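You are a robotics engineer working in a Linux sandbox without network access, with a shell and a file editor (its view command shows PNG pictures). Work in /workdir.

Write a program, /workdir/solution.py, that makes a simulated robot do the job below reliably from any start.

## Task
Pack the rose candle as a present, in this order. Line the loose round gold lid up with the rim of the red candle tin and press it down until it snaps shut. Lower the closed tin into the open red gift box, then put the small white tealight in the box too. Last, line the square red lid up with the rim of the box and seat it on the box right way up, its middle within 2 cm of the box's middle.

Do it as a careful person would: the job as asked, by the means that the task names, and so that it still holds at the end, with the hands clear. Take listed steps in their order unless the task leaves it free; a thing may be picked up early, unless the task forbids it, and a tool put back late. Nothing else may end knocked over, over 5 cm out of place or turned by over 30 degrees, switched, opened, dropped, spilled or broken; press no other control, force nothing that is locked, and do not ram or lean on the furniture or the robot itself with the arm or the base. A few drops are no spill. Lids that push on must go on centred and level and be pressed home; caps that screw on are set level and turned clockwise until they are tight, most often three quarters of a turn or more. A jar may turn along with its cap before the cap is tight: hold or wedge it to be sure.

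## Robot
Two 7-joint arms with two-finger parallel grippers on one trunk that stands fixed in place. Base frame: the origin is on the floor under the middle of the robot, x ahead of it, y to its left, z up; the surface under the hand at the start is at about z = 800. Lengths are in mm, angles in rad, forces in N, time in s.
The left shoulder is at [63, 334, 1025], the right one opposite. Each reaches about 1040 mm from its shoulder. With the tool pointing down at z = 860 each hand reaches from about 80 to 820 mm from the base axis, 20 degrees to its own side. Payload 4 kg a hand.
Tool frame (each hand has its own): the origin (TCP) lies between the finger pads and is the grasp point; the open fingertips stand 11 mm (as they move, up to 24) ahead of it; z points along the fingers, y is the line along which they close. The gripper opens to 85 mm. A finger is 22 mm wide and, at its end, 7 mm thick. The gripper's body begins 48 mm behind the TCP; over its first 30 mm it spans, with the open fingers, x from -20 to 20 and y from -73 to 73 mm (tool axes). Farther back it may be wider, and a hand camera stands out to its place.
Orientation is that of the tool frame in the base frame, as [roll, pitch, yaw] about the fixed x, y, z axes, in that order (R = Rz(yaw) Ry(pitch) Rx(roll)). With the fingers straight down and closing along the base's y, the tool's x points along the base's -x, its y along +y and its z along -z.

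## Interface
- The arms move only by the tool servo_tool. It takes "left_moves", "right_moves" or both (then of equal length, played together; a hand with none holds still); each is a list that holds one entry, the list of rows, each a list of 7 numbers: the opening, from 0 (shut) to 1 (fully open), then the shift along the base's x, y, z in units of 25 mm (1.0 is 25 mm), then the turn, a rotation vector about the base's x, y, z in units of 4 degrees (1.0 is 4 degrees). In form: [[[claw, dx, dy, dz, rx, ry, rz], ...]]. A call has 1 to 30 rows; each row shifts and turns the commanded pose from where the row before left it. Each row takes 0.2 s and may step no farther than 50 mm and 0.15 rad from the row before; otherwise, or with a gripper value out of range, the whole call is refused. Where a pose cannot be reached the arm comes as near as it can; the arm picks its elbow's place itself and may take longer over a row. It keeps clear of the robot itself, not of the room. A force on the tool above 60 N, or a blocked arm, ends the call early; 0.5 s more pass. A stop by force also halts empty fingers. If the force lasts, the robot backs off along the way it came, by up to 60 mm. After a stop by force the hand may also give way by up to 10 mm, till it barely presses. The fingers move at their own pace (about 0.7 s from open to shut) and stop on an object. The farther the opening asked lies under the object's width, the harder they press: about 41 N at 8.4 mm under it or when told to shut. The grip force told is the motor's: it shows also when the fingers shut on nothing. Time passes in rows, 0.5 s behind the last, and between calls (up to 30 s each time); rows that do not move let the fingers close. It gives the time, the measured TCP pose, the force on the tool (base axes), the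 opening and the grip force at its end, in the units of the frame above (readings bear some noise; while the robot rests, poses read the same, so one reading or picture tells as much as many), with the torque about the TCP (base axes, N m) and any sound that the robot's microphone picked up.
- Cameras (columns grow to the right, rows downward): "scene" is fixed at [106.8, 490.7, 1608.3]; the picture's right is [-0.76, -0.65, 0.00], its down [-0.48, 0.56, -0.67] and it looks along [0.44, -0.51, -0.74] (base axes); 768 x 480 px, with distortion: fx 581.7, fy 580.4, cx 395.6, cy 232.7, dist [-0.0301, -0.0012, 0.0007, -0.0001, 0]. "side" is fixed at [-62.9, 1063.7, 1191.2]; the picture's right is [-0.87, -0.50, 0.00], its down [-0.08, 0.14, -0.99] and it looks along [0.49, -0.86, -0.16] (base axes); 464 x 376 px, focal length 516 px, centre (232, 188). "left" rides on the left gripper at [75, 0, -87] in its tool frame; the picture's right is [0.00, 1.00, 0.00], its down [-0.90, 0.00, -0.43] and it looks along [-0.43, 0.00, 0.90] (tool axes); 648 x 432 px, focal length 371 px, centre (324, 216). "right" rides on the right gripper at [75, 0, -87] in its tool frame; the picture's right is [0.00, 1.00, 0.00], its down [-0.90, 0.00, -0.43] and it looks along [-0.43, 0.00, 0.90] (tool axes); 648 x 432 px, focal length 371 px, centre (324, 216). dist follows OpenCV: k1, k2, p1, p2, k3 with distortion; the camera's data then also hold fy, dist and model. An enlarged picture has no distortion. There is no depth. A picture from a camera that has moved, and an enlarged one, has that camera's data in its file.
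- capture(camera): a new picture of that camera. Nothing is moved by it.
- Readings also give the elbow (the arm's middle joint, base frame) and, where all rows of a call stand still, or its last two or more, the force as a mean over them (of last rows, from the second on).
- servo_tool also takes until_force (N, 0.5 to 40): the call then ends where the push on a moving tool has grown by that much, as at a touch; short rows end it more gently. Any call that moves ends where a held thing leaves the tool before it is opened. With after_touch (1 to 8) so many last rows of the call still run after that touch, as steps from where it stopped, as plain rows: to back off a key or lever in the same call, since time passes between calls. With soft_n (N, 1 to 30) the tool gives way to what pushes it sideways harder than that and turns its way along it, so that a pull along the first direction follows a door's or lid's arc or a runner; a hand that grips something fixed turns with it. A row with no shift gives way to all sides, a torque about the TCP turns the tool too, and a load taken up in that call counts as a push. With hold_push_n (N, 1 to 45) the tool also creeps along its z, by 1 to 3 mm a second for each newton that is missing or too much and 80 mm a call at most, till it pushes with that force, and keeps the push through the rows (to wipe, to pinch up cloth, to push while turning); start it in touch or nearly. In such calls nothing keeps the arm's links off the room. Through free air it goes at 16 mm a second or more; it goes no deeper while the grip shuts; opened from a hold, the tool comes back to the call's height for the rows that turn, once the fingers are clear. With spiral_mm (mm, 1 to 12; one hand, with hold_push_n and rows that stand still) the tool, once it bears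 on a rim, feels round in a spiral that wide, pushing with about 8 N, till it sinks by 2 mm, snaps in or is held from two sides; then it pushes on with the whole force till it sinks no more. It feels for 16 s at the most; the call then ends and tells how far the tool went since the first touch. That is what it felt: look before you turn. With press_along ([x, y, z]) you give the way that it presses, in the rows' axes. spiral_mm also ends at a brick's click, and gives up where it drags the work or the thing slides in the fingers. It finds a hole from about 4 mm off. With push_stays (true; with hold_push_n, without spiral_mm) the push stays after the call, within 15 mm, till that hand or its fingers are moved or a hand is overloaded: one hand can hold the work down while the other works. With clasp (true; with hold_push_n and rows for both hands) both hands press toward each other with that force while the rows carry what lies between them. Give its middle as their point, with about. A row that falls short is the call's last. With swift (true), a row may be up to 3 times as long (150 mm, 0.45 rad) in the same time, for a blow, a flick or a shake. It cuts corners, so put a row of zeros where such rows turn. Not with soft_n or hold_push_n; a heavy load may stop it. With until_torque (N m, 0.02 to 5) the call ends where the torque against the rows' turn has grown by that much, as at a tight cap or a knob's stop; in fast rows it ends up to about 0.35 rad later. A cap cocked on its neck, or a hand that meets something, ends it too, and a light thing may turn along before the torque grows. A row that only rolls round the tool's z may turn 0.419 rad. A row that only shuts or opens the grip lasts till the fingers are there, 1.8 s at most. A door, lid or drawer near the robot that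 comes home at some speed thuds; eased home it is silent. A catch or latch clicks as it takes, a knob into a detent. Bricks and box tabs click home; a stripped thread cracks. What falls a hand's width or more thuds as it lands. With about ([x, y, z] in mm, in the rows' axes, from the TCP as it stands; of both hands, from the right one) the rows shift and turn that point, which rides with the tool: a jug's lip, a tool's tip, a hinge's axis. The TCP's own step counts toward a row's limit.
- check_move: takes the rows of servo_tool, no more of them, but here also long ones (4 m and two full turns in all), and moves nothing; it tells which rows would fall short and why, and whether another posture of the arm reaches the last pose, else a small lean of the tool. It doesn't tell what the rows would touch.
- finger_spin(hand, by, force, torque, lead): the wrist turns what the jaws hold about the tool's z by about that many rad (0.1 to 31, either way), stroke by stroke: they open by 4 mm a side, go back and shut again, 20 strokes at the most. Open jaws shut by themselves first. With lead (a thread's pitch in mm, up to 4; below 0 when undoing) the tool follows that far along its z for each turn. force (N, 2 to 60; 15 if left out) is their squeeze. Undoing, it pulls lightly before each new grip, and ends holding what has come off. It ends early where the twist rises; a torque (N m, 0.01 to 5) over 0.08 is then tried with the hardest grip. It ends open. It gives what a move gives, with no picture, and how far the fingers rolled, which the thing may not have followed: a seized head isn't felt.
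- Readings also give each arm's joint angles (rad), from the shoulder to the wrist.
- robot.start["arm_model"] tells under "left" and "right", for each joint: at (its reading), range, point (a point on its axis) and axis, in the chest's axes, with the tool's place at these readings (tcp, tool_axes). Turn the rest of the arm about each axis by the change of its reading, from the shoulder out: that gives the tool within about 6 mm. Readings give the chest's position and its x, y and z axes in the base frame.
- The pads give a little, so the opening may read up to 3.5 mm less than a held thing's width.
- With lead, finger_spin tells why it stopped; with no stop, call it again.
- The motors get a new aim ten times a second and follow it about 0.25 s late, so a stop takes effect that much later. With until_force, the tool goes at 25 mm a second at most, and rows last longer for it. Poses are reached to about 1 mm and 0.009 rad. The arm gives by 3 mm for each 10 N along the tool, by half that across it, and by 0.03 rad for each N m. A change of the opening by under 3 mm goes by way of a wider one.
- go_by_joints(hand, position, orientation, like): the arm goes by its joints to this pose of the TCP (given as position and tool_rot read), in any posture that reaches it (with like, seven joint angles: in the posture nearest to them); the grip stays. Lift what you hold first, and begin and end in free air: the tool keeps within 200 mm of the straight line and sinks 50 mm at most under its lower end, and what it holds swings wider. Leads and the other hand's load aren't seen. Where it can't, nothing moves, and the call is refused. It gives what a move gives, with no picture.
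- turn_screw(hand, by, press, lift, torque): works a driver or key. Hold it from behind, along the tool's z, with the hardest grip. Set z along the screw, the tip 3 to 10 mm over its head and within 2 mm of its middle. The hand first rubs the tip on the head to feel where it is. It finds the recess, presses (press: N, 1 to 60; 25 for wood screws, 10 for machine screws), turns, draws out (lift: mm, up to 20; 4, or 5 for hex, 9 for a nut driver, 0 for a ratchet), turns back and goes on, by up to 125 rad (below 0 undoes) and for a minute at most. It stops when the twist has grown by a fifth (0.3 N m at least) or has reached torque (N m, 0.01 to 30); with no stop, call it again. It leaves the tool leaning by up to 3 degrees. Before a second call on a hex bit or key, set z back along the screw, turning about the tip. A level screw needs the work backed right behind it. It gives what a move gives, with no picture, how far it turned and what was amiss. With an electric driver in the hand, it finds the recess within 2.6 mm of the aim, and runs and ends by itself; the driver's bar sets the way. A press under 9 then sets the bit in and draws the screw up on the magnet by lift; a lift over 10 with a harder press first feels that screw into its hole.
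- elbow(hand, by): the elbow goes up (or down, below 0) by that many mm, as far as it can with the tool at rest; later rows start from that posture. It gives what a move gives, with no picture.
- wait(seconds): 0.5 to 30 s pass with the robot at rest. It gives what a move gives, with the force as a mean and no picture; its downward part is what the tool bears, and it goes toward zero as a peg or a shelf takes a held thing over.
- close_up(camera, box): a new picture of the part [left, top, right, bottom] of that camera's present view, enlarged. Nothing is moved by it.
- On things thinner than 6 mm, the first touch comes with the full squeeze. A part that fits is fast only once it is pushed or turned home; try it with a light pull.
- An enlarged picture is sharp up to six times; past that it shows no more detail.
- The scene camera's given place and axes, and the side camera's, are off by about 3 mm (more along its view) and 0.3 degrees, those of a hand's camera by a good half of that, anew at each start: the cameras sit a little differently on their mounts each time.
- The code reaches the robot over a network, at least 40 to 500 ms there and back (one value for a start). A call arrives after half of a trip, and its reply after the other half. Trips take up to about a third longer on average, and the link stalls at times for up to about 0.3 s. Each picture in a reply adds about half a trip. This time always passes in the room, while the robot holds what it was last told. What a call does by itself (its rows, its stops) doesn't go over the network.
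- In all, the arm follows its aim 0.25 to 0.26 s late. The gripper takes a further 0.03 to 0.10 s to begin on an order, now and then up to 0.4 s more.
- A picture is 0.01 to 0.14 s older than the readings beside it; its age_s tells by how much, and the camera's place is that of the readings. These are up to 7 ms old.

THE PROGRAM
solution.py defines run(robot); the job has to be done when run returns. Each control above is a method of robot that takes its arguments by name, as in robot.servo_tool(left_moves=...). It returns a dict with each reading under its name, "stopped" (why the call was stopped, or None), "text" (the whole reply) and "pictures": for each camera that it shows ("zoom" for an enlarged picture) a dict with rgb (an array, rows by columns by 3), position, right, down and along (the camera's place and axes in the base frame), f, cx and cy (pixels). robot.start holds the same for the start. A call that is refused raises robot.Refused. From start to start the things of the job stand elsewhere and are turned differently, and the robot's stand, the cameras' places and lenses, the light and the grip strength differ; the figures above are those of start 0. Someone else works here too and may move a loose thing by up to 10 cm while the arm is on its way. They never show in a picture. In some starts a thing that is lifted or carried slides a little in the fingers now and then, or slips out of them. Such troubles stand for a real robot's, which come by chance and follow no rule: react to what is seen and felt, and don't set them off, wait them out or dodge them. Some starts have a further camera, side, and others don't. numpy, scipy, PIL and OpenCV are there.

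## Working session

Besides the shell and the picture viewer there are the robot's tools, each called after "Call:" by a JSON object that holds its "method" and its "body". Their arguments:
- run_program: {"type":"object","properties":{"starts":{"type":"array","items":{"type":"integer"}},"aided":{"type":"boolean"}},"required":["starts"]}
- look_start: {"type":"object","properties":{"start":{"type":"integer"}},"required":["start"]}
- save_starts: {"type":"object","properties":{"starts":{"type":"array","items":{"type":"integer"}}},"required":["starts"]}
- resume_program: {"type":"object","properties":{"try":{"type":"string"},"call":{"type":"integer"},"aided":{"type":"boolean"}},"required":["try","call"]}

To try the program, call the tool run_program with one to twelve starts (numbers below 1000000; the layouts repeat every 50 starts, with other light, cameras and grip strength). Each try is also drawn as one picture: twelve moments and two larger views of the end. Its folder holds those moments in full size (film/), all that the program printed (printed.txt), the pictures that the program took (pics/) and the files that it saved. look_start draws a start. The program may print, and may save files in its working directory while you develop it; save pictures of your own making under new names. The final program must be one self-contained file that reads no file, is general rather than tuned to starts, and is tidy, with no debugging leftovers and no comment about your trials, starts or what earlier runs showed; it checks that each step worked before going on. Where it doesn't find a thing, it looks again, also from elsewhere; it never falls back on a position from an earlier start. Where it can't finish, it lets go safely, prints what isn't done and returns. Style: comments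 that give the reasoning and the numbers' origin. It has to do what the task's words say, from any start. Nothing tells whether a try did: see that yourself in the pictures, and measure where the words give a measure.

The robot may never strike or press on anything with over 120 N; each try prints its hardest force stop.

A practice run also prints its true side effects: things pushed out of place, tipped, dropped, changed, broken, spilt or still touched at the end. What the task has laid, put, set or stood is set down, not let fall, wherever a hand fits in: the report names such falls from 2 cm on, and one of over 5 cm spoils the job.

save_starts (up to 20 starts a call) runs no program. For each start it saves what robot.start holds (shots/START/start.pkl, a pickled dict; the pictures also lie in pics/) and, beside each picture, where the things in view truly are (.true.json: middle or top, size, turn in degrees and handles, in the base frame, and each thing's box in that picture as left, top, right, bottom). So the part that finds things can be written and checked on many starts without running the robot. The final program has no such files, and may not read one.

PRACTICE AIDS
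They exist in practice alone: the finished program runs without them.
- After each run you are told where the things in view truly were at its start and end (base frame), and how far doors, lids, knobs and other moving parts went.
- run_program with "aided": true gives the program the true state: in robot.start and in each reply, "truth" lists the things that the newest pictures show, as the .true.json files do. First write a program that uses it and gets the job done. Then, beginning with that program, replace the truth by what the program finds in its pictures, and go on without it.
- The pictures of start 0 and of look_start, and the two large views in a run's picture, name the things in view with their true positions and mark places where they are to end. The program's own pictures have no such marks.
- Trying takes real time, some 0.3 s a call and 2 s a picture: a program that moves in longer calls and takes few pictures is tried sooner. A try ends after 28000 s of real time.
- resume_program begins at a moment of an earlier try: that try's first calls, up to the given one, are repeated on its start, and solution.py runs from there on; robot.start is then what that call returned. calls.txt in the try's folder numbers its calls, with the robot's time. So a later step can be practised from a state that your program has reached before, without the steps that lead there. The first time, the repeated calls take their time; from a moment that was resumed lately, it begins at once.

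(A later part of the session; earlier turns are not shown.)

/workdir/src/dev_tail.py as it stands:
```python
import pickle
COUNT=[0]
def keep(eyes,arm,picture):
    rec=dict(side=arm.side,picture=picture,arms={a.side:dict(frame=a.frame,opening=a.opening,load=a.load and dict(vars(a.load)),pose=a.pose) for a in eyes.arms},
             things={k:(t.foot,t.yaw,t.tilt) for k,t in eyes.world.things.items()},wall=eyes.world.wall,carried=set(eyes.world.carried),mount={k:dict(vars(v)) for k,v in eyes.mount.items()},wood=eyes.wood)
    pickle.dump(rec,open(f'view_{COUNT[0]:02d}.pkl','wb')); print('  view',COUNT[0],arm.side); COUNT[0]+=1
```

```bash
cd /workdir && ls && wc -l src/*.py solution.py && cat src/dev_drop.py && cat build.py
```

```text
base.py
build.py
cam.py
colplot.py
colstat.py
colstat2.py
colstat3.py
fake.py
looks.py
mont.py
pdata.py
pics
runs
rv.py
shots
solution.py
src
src_aided
start0
stats.py
sub.py
t_close.py
t_cls.py
t_dbg.py
t_finger.py
t_fit.py
t_plan.py
t_post.py
t_r2.py
t_r3.py
t_rank.py
t_rings.py
t_rings2.py
t_route.py
t_sep.py
t_sep2.py
t_show.py
t_survey.py
t_w.py
tr.py
truth.py
   251 src/a_geometry.py
   259 src/b_arm.py
    68 src/c_view.py
   208 src/d_eyes.py
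   160 src/d_match.py
    63 src/d_truth.py
    18 src/dev_drop.py
     6 src/dev_tail.py
   529 src/e_job.py
  1508 solution.py
  3070 total

DROPPED=set(); _travel=Arm.travel
def travel(self,goal):
    kind=self.load and self.load.kind
    if not kind or kind in DROPPED or kind not in DROP: return _travel(self,goal)
    DROPPED.add(kind)
    rng=np.random.default_rng(int(abs(self.robot.start['left_position'][0]*10))+len(DROPPED)+SEED)
    start=self.pose; poses=[start]
    for corner in self.route(start,goal):
        poses+=[*between(start,corner,30.0),corner]; start=corner
    n=int(rng.uniform(.2,1)*len(poses)); width=self.load.width; rows=[]; aim=self.aim
    for i,p in enumerate((poses+[poses[-1]]*5)[:n+4]):
        sw=Rotation.from_matrix(attitude(p)@aim[1].T).as_rotvec(degrees=True)
        rows.append([0 if i<n-1 else min(1,(width+5)/85),*((p[:3]-aim[0])/25).tolist(),*(sw/4).tolist()]); aim=p[:3],attitude(p)
    for i in range(0,len(rows),30): self.reply=self.robot.servo_tool(**{self.side+'_moves':[rows[i:i+30]]})
    self.aim=self.frame; self.claw=width+5; self.load=None
    raise Setback(f'DROP {kind} at row {n} of {len(poses)}, {poses[n-1][:3].round()}')
Arm.travel=travel
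"""build.py [final]: joins src/ into solution.py"""
import sys,re
final='final' in sys.argv
TRACE='''
import builtins
SHORT=[]
def print(*a):
    t=' '.join(str(x) for x in a)
    with open('trace.txt','a') as f: f.write(t+'\\n')
    if not t.startswith((' ','STEP')): builtins.print(t)
def trace(arm, options):
    r=arm.reply; s=arm.side
    extra={k:v for k,v in r.items() if k not in('stopped','text','time','truth','pictures') and not k.startswith(('left_','right_','chest','left joints','right joints','stopped'))}
    print('    %s t%.0f %s err%s F%s op%.1f q %s %s %s %s'%(s[0],r['time'],arm.pose.round(1),(arm.frame[0]-arm.aim[0]).round(1),r[s+'_force'],arm.opening,np.round(r[s+'_joint angles'],1),options or '',(r['stopped'] or '').replace('the force on the tool changed by as much as was asked; the commanded pose now lies on the row\\'s line, as far along as the tool got','TOUCH'),extra or ''))
'''
out=''
for f in ['a_geometry','b_arm','c_view','d_match','d_eyes','e_job']:
    for line in open(f'src/{f}.py'):
        if line.startswith('from ') and '#DEV' in line: continue
        if final and '#DEV' in line: continue
        out+=line
if not final: out+='\nnp.set_printoptions(suppress=True,linewidth=200)\n'+TRACE+open('src/dev_tail.py').read()
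if 'drop' in sys.argv: out+=open('src/dev_drop.py').read()+'SEED=%s; DROP=%r\n'%(sys.argv[2],sys.argv[3:] or ['gold lid','closed tin','tealight','box lid'])
open('solution.py','w').write(out)
```

```bash
cd /workdir && cat src/e_job.py
```

```text
from d_eyes import *  #DEV


# ------------------------------------------------------------------- the job

@dataclass(frozen=True)
class Grasp:
    width: float          # of the part that is gripped
    tips: float           # height of the fingertips' lowest corner over the thing's foot
    middle: float         # height at which the pads' middle line crosses the thing's axis
    play: float           # how much wider the fingers come down
    aside: float = 0.0    # how far it sits toward the lower corner of pads that lean


GRASPS = {
    "gold lid": Grasp(70.0, 0.6, 7.0, 15.0, 4.0),    # thin: as deep as the table lets the fingers
    "closed tin": Grasp(70.0, 33.0, 43.5, 15.0),     # by its lid, which keeps the hand high in the box
    "tealight": Grasp(38.0, 2.5, 10.0, 18.0),
    "box lid": Grasp(18.0, 32.5, 41.0, 22.0, -22.0),      # across a loop of the bow, which is taller than the knot
}
BOW_TWIST = 8.0           # the bow stands this many degrees off the lid's sides
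# For hooking a lid on: from its middle to its low side, its tilt, and how far beyond the rim that side
# comes down, which is a few times the error of seeing and aiming.
HOOKS = {"gold lid": (35.0, 9.0, 5.5), "box lid": (98.0, 6.0, 7.0)}
HOVERS = (32, 26, 20)     # the box lid comes in as high over the rim as the shelf allows, in case it has sagged
LEANS = (0, 10, 17, 21, 25, -10, -17, -21, -25)
ATTEMPTS = 10


def grasp_load(kind, lean):
    """How a thing will sit in the hand if it is taken at this lean."""
    grasp = GRASPS[kind]
    sin, cos = abs(np.sin(np.radians(lean))), np.cos(np.radians(lean))
    aside = grasp.aside * np.copysign(1, lean)
    from_tips = (grasp.middle - grasp.tips - (11 - grasp.aside) * sin) / cos       # a finger is 22 mm wide
    load = Load(kind, np.zeros(3), lean, BOW_TWIST, grasp.width)
    return replace(load, foot=(aside, 0, fingertip(grasp.width) - from_tips) - load.axes[:, 2] * grasp.middle)


def headings(arm, first, step):
    """first + k * step, over all the headings that this arm's wrist can take."""
    every = first % step + step * np.arange(-480 // step, 480 // step)
    return every[abs(every * SIGN[arm.side] - 180) < 235]


def stayed(planned, thing, within=8.0):
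    """Whether a thing is still about where a plan had it."""
    return np.linalg.norm(thing.foot - planned.foot) < within and (
        not thing.shape.square or abs(wrap(thing.yaw - planned.yaw, 90 if thing.kind == "box" else 180)) < within)


class Job:
    def __init__(self, robot):
        self.robot = robot
        self.world = World()
        self.arms = [Arm(robot, side, self.world) for side in SIGN]
        self.arms[0].other, self.arms[1].other = self.arms[::-1]
        self.eyes = Eyes(robot, self.world, self.arms)
        self.looks = []           # of the last survey
        self.grip_in_use = None   # (kind, side, pose)
        self.failed_grips = []

    # ---- where to stand and look

    def nearest(self, arm, poses, cost, what):
        """The pose of least cost, with a little added for turning the wrist."""
        cost = cost + abs(poses[:, 3] - arm.pose[3]) / 1500
        if not np.isfinite(cost).any():
            raise NoRoom(f"the {arm.side} hand has no room to {what}")
        return poses[np.argmin(cost)]

    def park(self, arm):
        """Take a hand back in front of its own shoulder, clear of the table."""
        poses = np.array([[290, 520 * SIGN[arm.side], 1120, h, 0] for h in headings(arm, 0, 15)], float)
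        if np.linalg.norm(arm.pose[:3] - poses[0, :3]) > 20:
            arm.travel(self.nearest(arm, poses, arm.risk(poses, arm.opening), "rest"))
            arm.unwind()

    def view(self, arm, thing, attitudes, offsets, beside=None):
        """The best pose to look at a thing from, with its top at one of these places in the tool frame."""
        poses = np.array([[*(thing.top - attitude([0, 0, 0, *a]) @ offset), *a]
                          for a, offset in itertools.product(attitudes, offsets)])
        beside = arm.other.pose[None] if beside is None else beside
        cost = arm.risk(poses, arm.opening, lifts=(-10, 0), load=arm.load, beside=beside)
        if arm.load:
            cost += arm.risk(poses, arm.opening, lifts=(-10,), load=arm.load.sagged()).clip(0, 0.6)
        mount = self.eyes.mount[arm.side]
        free = free_view(mount, arm.opening, arm.load)
        rim = thing.outline(thing.shape.height, thing.shape.half + 5, 24)
        others = [t for t in self.world.things.values() if t.kind != thing.kind]
        for i in np.flatnonzero(np.isfinite(cost)):
            camera = mount.moved(poses[i, :3], attitude(poses[i]))
            seen = sample(free, camera.project(rim)) * ~hidden(rim, camera.place, others)
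            cost[i] += 2 * (1 - seen.mean()) + np.linalg.norm(poses[i, :3] - thing.top) / 250
        return self.nearest(arm, poses, cost, f"look at the {thing.kind}")

    def watch(self, arm, thing, beside=None):
        """Bring an empty hand to where it sees a thing from 300 mm or more, at any heading."""
        attitudes = itertools.product(headings(arm, 0, 20), (15, 30, 45, -15, -30))
        offsets = [(75 - 0.27 * d, y, d - 87) for d in (300, 380, 460, 560) for y in (-0.3 * d, 0, 0.3 * d)]
        arm.travel(self.view(arm, thing, attitudes, offsets, beside))

    def see(self, kind, *arms):
        """Find a thing from where these hands are."""
        thing = self.eyes.find(kind, *arms)
        if not thing:
            raise Setback(f"the {kind} is not where it was")
        return thing

    def look_from_above(self, arm, kind, pose):
        """Bring the hand over a thing, turned as in this pose, and find it; failing that, from higher up."""
        near = itertools.product((-20, 0, 20, 40, 60), (0, -45, 45, -90, 90), (60, 85, 110, 140, 180))
        arm.travel(self.view(arm, self.world[kind], [pose[3:]], near))
        if self.eyes.find(kind, arm):
            return self.world[kind]
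        far = itertools.product((-80, -30, 20, 70), (0, -80, 80), (210, 260, 310))
        arm.travel(self.view(arm, self.world[kind], [pose[3:]], far))
        return self.see(kind, arm)

    def survey(self):
        """Look over the whole table, each hand from two places, then into what was hidden from there."""
        world, self.looks = self.world, []
        for arm, places in zip(self.arms, ((370, 130), (-80, -260))):
            for y in places:
                # From here the table's whole depth shows above the fingers.
                poses = np.array([[max(world.wall - 410, 340), y, 1200, h, 15] for h in headings(arm, 0, 10)])
                cost = arm.risk(poses, 85) + abs(poses[:, 3]) / 60
                arm.travel(self.nearest(arm, poses, cost, "look over the table"))
                self.looks.append(self.eyes.look(arm))
                world.wall = find_wall(self.looks) or world.wall
            self.park(arm)
        for _ in range(4):
            missing = self.eyes.take_stock(self.looks)
            if not missing or not world.things:
                return
            spot = self.least_seen()
            arm = self.arms[0] if spot.foot[1] > 0 else self.arms[1]
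            print('LOOK AGAIN', missing, spot.foot)  #DEV
            self.watch(arm, spot)
            self.looks.append(self.eyes.look(arm))
            self.park(arm)
        self.eyes.take_stock(self.looks)

    def table_grid(self, margin, beyond=0):
        """Places on the table this far from its front and back, along the stretch where the things are."""
        ys = [thing.foot[1] for thing in self.world.things.values()]
        return np.mgrid[self.world.wall - DEPTH + margin:self.world.wall - margin:20,
                        min(ys) - beyond:max(ys) + beyond + 1:20, TABLE:TABLE + 1].reshape(3, -1).T

    def least_seen(self):
        """The place where a tealight, the smallest thing, would have been seen worst."""
        things, feet = list(self.world.things.values()), self.table_grid(20, 80)
        feet = feet[np.min([thing.distance(feet + UP * 10) for thing in things], 0) > 19]
        tops = feet[:, None] + Thing("tealight", np.zeros(3)).outline(17, n=8)
        seen = sum(look.sees(tops, things).mean(1) ** 2 for look in self.looks)
        return Thing("tealight", feet[seen.argmin()])

    # ---- where to take a thing and where to put it

    def in_box(self, kind):
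        return self.world["box"].covers(self.world[kind].foot, -10)

    def open_for(self, kind):
        """The opening with which the fingers come down on a thing; in the box, 3 mm a side has to do."""
        return GRASPS[kind].width + (6 if kind == "closed tin" and self.in_box(kind) else GRASPS[kind].play)

    def picks(self, arm, load):
        """Poses in which the thing can be taken, and how tight each is."""
        thing = self.world[load.kind]
        first, step = (thing.yaw + BOW_TWIST, 180) if thing.shape.square else (self.world["box"].yaw + 45, 10)
        poses = np.array([load.pose_at(thing.foot, h) for h in headings(arm, first, step)])
        return poses, np.maximum(arm.risk(poses, self.open_for(load.kind), (0, 25, 70), skip=[load.kind]),
                                 arm.risk(poses, load.width, skip=[load.kind]))

    def places(self, arm, load):
        """Poses in which a load ends where the job wants it, and how tight each is."""
        if load.kind == "gold lid":
            poses = [load.pose_at(self.world["tin"].top - UP * LID_DEPTH["gold lid"], h) for h in headings(arm, 0, 10)]
            lifts, opening = (0, 25, 60), 85
        elif load.kind == "closed tin":
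            # The fingers' links only fit in along a diagonal of the box. They are widest 48 mm up the
            # hand, so the tin goes off the middle by as much as centres them.
            box = self.world["box"]
            off = 48 * np.sin(np.radians(load.lean)) + np.array([0, -2.5, 2.5])
            poses = [load.pose_at(box.foot + UP * BOX_FLOOR + ahead(h) * d, h)
                     for h in headings(arm, box.yaw + 45, 90) for d in off]
            lifts, opening = (0, 15, 40, 110), load.width + 5
        elif load.kind == "tealight":
            # No hand gets down to the floor beside the tin, so the tealight is set on the tin's flat lid.
            poses = [load.pose_at(self.world["closed tin"].top, h) for h in headings(arm, self.world["box"].yaw, 15)]
            lifts, opening = (0, 25, 60), load.width + 12
        else:
            box = self.world["box"]
            seat = box.top - UP * LID_DEPTH["box lid"]
            poses = [load.pose_at(seat, h) for h in headings(arm, box.yaw + load.twist, 90)]
            lifts, opening = (0, LID_DEPTH["box lid"] + HOVERS[-1]), 40
        poses = np.array(poses)
        return poses, arm.risk(poses, opening, lifts, skip=["tin", "closed tin", load.kind])

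    def spots(self, arm, load):
        """Poses that stand a load on bare wood, best near at hand and in reach of both arms."""
        things = [t for t in self.world.things.values() if t.kind != load.kind]
        size = SHAPES[load.kind].half * (1.42 if SHAPES[load.kind].square else 1)
        feet = self.table_grid(size + 20)
        room = np.min([side_distance(t.shape, (feet - t.foot) @ t.axes) for t in things], 0) - size
        rings = feet[:, None] + Thing("tin", np.zeros(3)).outline(0, size + 15, 16)
        strange = sum(look.sees(rings) * (look.colour("wood", rings) < 0.1) for look in self.looks).mean(1)
        here = arm.frame[0] if arm.load else self.world[load.kind].foot
        cost = (np.exp(-room.clip(0) / 20) + 0.6 * strange + np.linalg.norm(feet - here, axis=1) / 1000
                + np.hypot(feet[:, 0] - 450, feet[:, 1]) / 600)
        best, turns = [i for i in np.argsort(cost) if room[i] > 10][:40:3], headings(arm, 0, 20)
        poses = np.array([load.pose_at(feet[i], h) for i in best for h in turns]).reshape(-1, 5)
        risk = arm.risk(poses, load.width + GRASPS[load.kind].play, (0, 40), skip=[load.kind])
        if load.kind == "box lid":      # the bow is left pointing the way in which the wrist has most choice
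            risk += abs(wrap(poses[:, 3] - 50 * SIGN[arm.side], 180)) / 100
        return poses, risk + np.repeat(cost[best], len(turns))

    def plan(self, kind, targets):
        """The hand, the lean and the heading that leave most room both in taking and in putting."""
        best = (np.inf,)
        for arm, lean in itertools.product(self.arms, LEANS):
            load = grasp_load(kind, lean)
            picks, pick_risk = self.picks(arm, load)
            if not np.isfinite(pick_risk).any():
                continue
            for _, _, pose in (grip for grip in self.failed_grips if grip[:2] == (kind, arm.side)):
                pick_risk += 0.15 * np.exp(-abs(picks[:, 3] - pose[3]) / 40)      # try another way next time
            places, place_risk = targets(arm, load)
            if not len(places):
                continue
            cost = (pick_risk[:, None] + place_risk + abs(picks[:, 3:4] - places[:, 3]) / 900
                    + abs(picks[:, 3:4] - arm.pose[3]) / 3000 + (lean / 55) ** 2
                    + max(0, -SIGN[arm.side] * picks[0, 1]) / 400)
            i, j = np.unravel_index(np.argmin(cost), cost.shape)
            if cost[i, j] < best[0]:
                best = cost[i, j], arm, load, picks[i], places[j]
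        if len(best) == 1:
            raise NoRoom(f"neither hand has room to move the {kind}")
        print('  plan', kind, best[1].side, round(best[0], 2), best[3].round(), best[4].round())  #DEV
        return best[1:]

    # ---- taking and letting go

    def approach(self, kind, targets):
        """Bring the open fingers just over a thing; plan anew whenever it turns out to lie elsewhere.

        Gives the hand, the load as it will be, the pose to grip in and the pose planned to put it in.
        """
        grasp = GRASPS[kind]
        for _ in range(5):
            arm, load, pick, place = self.plan(kind, targets)
            self.grip_in_use = kind, arm.side, pick
            planned = self.world[kind]

            def pose_for(thing):
                return load.pose_at(thing.foot, pick[3] + wrap(thing.yaw - planned.yaw, 180) * thing.shape.square)

            self.park(arm.other)
            arm.grip(85)
            if not stayed(planned, self.look_from_above(arm, kind, pick)):
                continue
            arm.grip(self.open_for(kind))
            tallest = BOW.height if kind == "box lid" else planned.shape.height
            arm.travel(raised(pose_for(self.world[kind]), tallest - grasp.tips + 14))
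            if self.eyes.find(kind, arm) and stayed(planned, self.world[kind]):
                return arm, load, pose_for(self.world[kind]), place
            arm.shift(UP * 30)
        raise Setback(f"the {kind} does not stay in one place")

    def take(self, kind, targets):
        """Pick a thing up. Gives the hand and the pose planned to put it in."""
        arm, load, pick, place = self.approach(kind, targets)
        thing = self.world[kind]
        arm.aim_over(pick)
        if arm.sink_to(pick[2], force=4.0) and arm.frame[0][2] > pick[2] + 2:
            raise Setback(f"the fingers met something on the way down to the {kind}")
        arm.trim()
        arm.grip(0)
        width = arm.opening
        if abs(width - load.width) > 4:
            arm.grip(self.open_for(kind))
            raise Setback(f"the fingers shut to {width:.0f} mm, which is not the {kind}'s width")
        # The fingers have centred it between them; along them it sits where it was seen.
        tcp, axes = arm.frame
        arm.load = replace(load, foot=(thing.foot - tcp) @ axes * (1, 0, 1), width=width)
        del self.world.things[kind]
        self.world.carried.add(kind)
        arm.shift(UP * 25)
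        return arm, place

    def let_go(self, arm, play, rise, floor=None):
        """Open by this much, rise, and note the thing as standing there, on this height if it is known."""
        thing = replace(arm.held, tilt=(0.0, 0.0))
        self.world.move(replace(thing, foot=np.array([*thing.foot[:2], floor or thing.foot[2]])))
        width, arm.load = arm.load.width, None
        arm.grip(width + play)
        arm.shift(UP * rise, step=15.0)

    def aim_at(self, arm, target, place, watcher=None):
        """Carry the load to its target and look at both; gives the pose that puts it in place."""
        for _ in range(5):
            planned, lean = self.world[target], arm.load.lean
            if watcher:
                poses = np.array([raised(place, LID_DEPTH["box lid"] + hover) for hover in HOVERS])
                arm.travel(self.nearest(arm, poses, arm.risk(poses, arm.opening) + (0, 0.2, 0.4), "reach the box"))
                thing = self.see(target, watcher, arm)
            else:
                thing = self.look_from_above(arm, target, place)
            poses, risk = self.places(arm, arm.load)
            place = self.nearest(arm, poses, risk + abs(poses[:, 3] - arm.pose[3]) / 300, f"put the {arm.load.kind}")
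            if stayed(planned, thing, 15) and abs(place[3] - arm.pose[3]) < 25 and arm.load.lean == lean:
                return place
        raise Setback(f"the {target} does not stay in one place")

    def hook_on(self, arm, place):
        """Put a held lid on its rim, to end at the pose place. Returns whether it went on.

        Both lids fit closer than the hand can aim. So the lid comes down tilted with its low side
        beyond the rim, is drawn back till that side bears on the rim and has centred it, and is
        levelled about that side.
        """
        load, level = arm.load, attitude(place)
        depth, (reach, tilt, offset) = LID_DEPTH[load.kind], HOOKS[load.kind]
        # The low side is the one that tilts the wrist away from the wall; of a square lid, a corner.
        if SHAPES[load.kind].square:
            toward = min((ahead(place[3] - load.twist + 45 + 90 * k) for k in range(4)), key=lambda d: d[0])
        else:
            toward = -ahead(place[3]) * np.copysign(1, place[4])
        rim = place[:3] + level @ load.foot + UP * depth
        level = turn_onto(level @ load.axes[:, 2], UP) @ level
        low_side = load.foot + reach * toward @ level       # in the tool frame
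        drop = reach * np.sin(np.radians(tilt))

        def frames(start, end, n):
            """From one (low side's place, tilt) to another."""
            tilts = [turn(np.cross(UP, toward), t) @ level for t in np.linspace(start[1], end[1], n + 1)[1:]]
            return [(p - axes @ low_side, axes) for p, axes in zip(np.linspace(start[0], end[0], n + 1)[1:], tilts)]

        arm.travel(raised(place, depth + 18))
        above = rim + toward * (reach + offset) + UP * 4
        arm.play(frames((rim + toward * reach + UP * 18, 0), (above, tilt), 4))
        arm.trim()
        met = arm.touch(4 + drop + 3, force=1.5)
        low = arm.frame[0] + arm.frame[1] @ low_side
        print('  hook: met', met, 'low side under rim', round(rim[2] - low[2], 1), 'of', round(drop, 1))  #DEV
        if met and rim[2] - low[2] > 0.3 * drop:
            low += UP * 0.8
            drawn = low - toward * (offset + 3)
            arm.play(frames((low, tilt), (low, tilt), 1) + frames((low, tilt), (drawn, tilt), 5))
            arm.play(frames((drawn, tilt), (drawn - toward * 2.5, 0), 6), until_force=6.0)
            arm.play([(arm.aim[0], level)])
            arm.touch(arm.held.foot[2] - (rim[2] - depth) + 5, force=4.0)
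            print('  hook: sunk', round(rim[2] - arm.held.foot[2], 1), 'moved', (arm.held.foot - rim).round(1))  #DEV
            if abs(rim[2] - depth - arm.held.foot[2]) < 3.5 + depth / 6:
                return True
        arm.shift(UP * (rim[2] + 12 + drop - arm.held.foot[2]))
        return False

    def put_on(self, arm, target, place, watcher=None):
        """Put a held lid on. Where it misses the rim, one of them has shifted since it was seen."""
        for _ in range(3):
            place = self.aim_at(arm, target, place, watcher)
            if self.hook_on(arm, place):
                return
            print('MISSED RIM')  #DEV
        raise Setback(f"the {arm.load.kind} does not go over the rim")

    def set_down(self, arm, place, clear):
        """Lower the load from clear above its place till it stands."""
        arm.travel(raised(place, clear))
        met = arm.sink_to(place[2] - 12)
        short = arm.frame[0][2] - place[2]
        print('  set down: met', met, 'short', round(short, 1))  #DEV
        if not met or short > 8:
            arm.shift(UP * (clear - short))
            raise Setback(f"the {arm.load.kind} did not come to stand where it should")

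    def set_aside(self, arm):
        """Stand what a hand holds on a free part of the table."""
        kind = arm.load.kind
        place = self.nearest(arm, *self.spots(arm, arm.load), f"put the {kind} down")
        arm.travel(raised(place, 25))
        arm.sink_to(place[2] - 15)
        self.let_go(arm, GRASPS[kind].play, 45, TABLE)

    def fetch(self, kind):
        """Pick a thing up, ready to take it to its place.

        One that lies aslant, or that no single grip brings to its place, is first stood on a free
        part of the table.
        """
        if np.hypot(*self.world[kind].tilt) < 4:
            with suppress(NoRoom):
                return self.take(kind, self.places)
        self.set_aside(self.take(kind, self.spots)[0])
        return self.take(kind, self.places)

    # ---- the steps

    def close_tin(self):
        world = self.world
        if world.snapped:
            return
        if "closed tin" in world.things:      # the lid lies on it already
            arm = self.approach("closed tin", self.picks)[0]
        else:
            arm, place = self.fetch("gold lid")
            self.put_on(arm, "tin", place)
            self.let_go(arm, 15, 40, TABLE)
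            del world.things["tin"]
            world.move(replace(world.things.pop("gold lid"), kind="closed tin"))
            self.see("closed tin", arm)
        self.press_lid(arm)
        if not world.snapped:
            tin = world.things.pop("closed tin")
            world.move(replace(tin, kind="tin"))
            world.move(Thing("gold lid", tin.top - UP * 7))
            self.set_aside(self.take("gold lid", self.spots)[0])
            raise Setback("the gold lid lay askew or did not snap, and was taken off again")

    def press_lid(self, arm):
        """Press on the middle of the gold lid with shut fingers till it is heard to snap."""
        top, pose = self.world["closed tin"].top, arm.pose
        corner = np.array([11 * np.sign(round(pose[4] / 5)), 0, fingertip(0)])      # the lowest of the tips
        over = np.array([*(top + UP * 15 - attitude(pose) @ corner), *pose[3:]])
        arm.shift(UP * max(over[2] - pose[2], 0))
        arm.grip(0)
        arm.travel(over)
        for force in (40, 45):
            arm.trim()
            met = arm.touch(35)
            proud = (arm.frame[0] + arm.frame[1] @ corner - top)[2]
            print('  press: proud', round(proud, 1))  #DEV
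            # A lid that lies level on the rim stands 1 to 2 mm proud; one that is askew, 4 mm or more.
            if not met or abs(proud) > 3.5:
                break
            arm.press(force)
            if self.world.snapped:
                return
        arm.shift(UP * 25)

    def pack(self, kind, clear, play, rise, floor=None):
        """Set a thing down in the box from this height, open by play, rise, and see that it is there."""
        try:
            arm, place = self.fetch(kind)
        except NoRoom:
            if not self.in_box(kind):      # where it has fallen in, it may lie out of the hand's reach
                raise
        else:
            self.set_down(arm, self.aim_at(arm, "box", place), clear)
            self.let_go(arm, play, rise, floor)
            self.see(kind, arm)
            self.eyes.find("box", arm)
            if not self.in_box(kind):
                raise Setback(f"the {kind} has come to stand beside the box")
        self.world.packed.add(kind)

    def put_tin_in_box(self):
        self.pack("closed tin", 110, 6, 75, TABLE + BOX_FLOOR)

    def put_tealight_in_box(self):
        self.pack("tealight", 61, 12, 70)

    def put_lid_on_box(self):
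        """The lid hides the box from the hand that holds it, so the other hand watches from the side."""
        world = self.world
        if "box lid" not in world.packed:
            arm, place = self.fetch("box lid")
            watcher = arm.other
            self.watch(watcher, world["box"], np.array([arm.pose, place, raised(place, 50)]))
            self.put_on(arm, "box", place, watcher)
            self.let_go(arm, 22, 50)
            world.packed.add("box lid")
            self.see("box lid", watcher, arm)
        # It can only lie level and this low with the rim inside it. The box was last seen before
        # the lid drew it along, by up to 10 mm.
        lid = world["box lid"]
        off = lid.foot - (world["box"].top - UP * LID_DEPTH["box lid"])
        print('  SEATED', off.round(1), np.round(lid.tilt, 1))  #DEV
        if np.hypot(*off[:2]) > 18 or abs(off[2]) > 8 or np.hypot(*lid.tilt) > 6:
            world.packed.remove("box lid")
            raise Setback("the box lid is not seated")

    def free_hands(self):
        """Lift clear, put down what is held, and draw both hands back, open."""
        for arm in sorted(self.arms, key=lambda a: a.pose[2]):
            if arm.pose[2] < TABLE + 165:
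                arm.shift(UP * min(45, TABLE + 165 - arm.pose[2]))
            if arm.load:
                self.park(arm.other)
                self.set_aside(arm)
        for arm in sorted(self.arms, key=lambda a: -a.pose[2]):
            self.park(arm)
            arm.grip(85)

    def finish(self):
        """Leave the hands empty and clear; what has no place to go is lowered where it is."""
        for _ in range(3):
            try:
                return self.free_hands()
            except (Setback, self.robot.Refused) as setback:
                print(f"Setback: {setback}.")
            for arm in (arm for arm in self.arms if arm.load):
                with suppress(Setback, self.robot.Refused):
                    arm.sink_to(arm.frame[0][2] - (arm.held.foot[2] - TABLE) - 10)
                    self.let_go(arm, 12, 45)

    def run(self):
        steps = [self.close_tin, self.put_tin_in_box, self.put_tealight_in_box, self.put_lid_on_box]
        setbacks = Counter()
        while steps and sum(setbacks.values()) < ATTEMPTS and max(setbacks.values(), default=0) < 4:
            try:
                self.free_hands()
                self.survey()
                while steps:
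                    print("STEP", steps[0].__name__)  #DEV
                    self.grip_in_use = None
                    steps[0]()
                    steps.pop(0)
            except (Setback, self.robot.Refused) as setback:
                print(f"Setback: {setback}.")
                setbacks[str(setback)] += 1
                self.failed_grips += [self.grip_in_use] if self.grip_in_use else []
        self.finish()
        print("Not done: " + ", ".join(step.__name__.replace("_", " ") for step in steps) if steps else "The present is packed.")


def run(robot):
    Job(robot).run()
```

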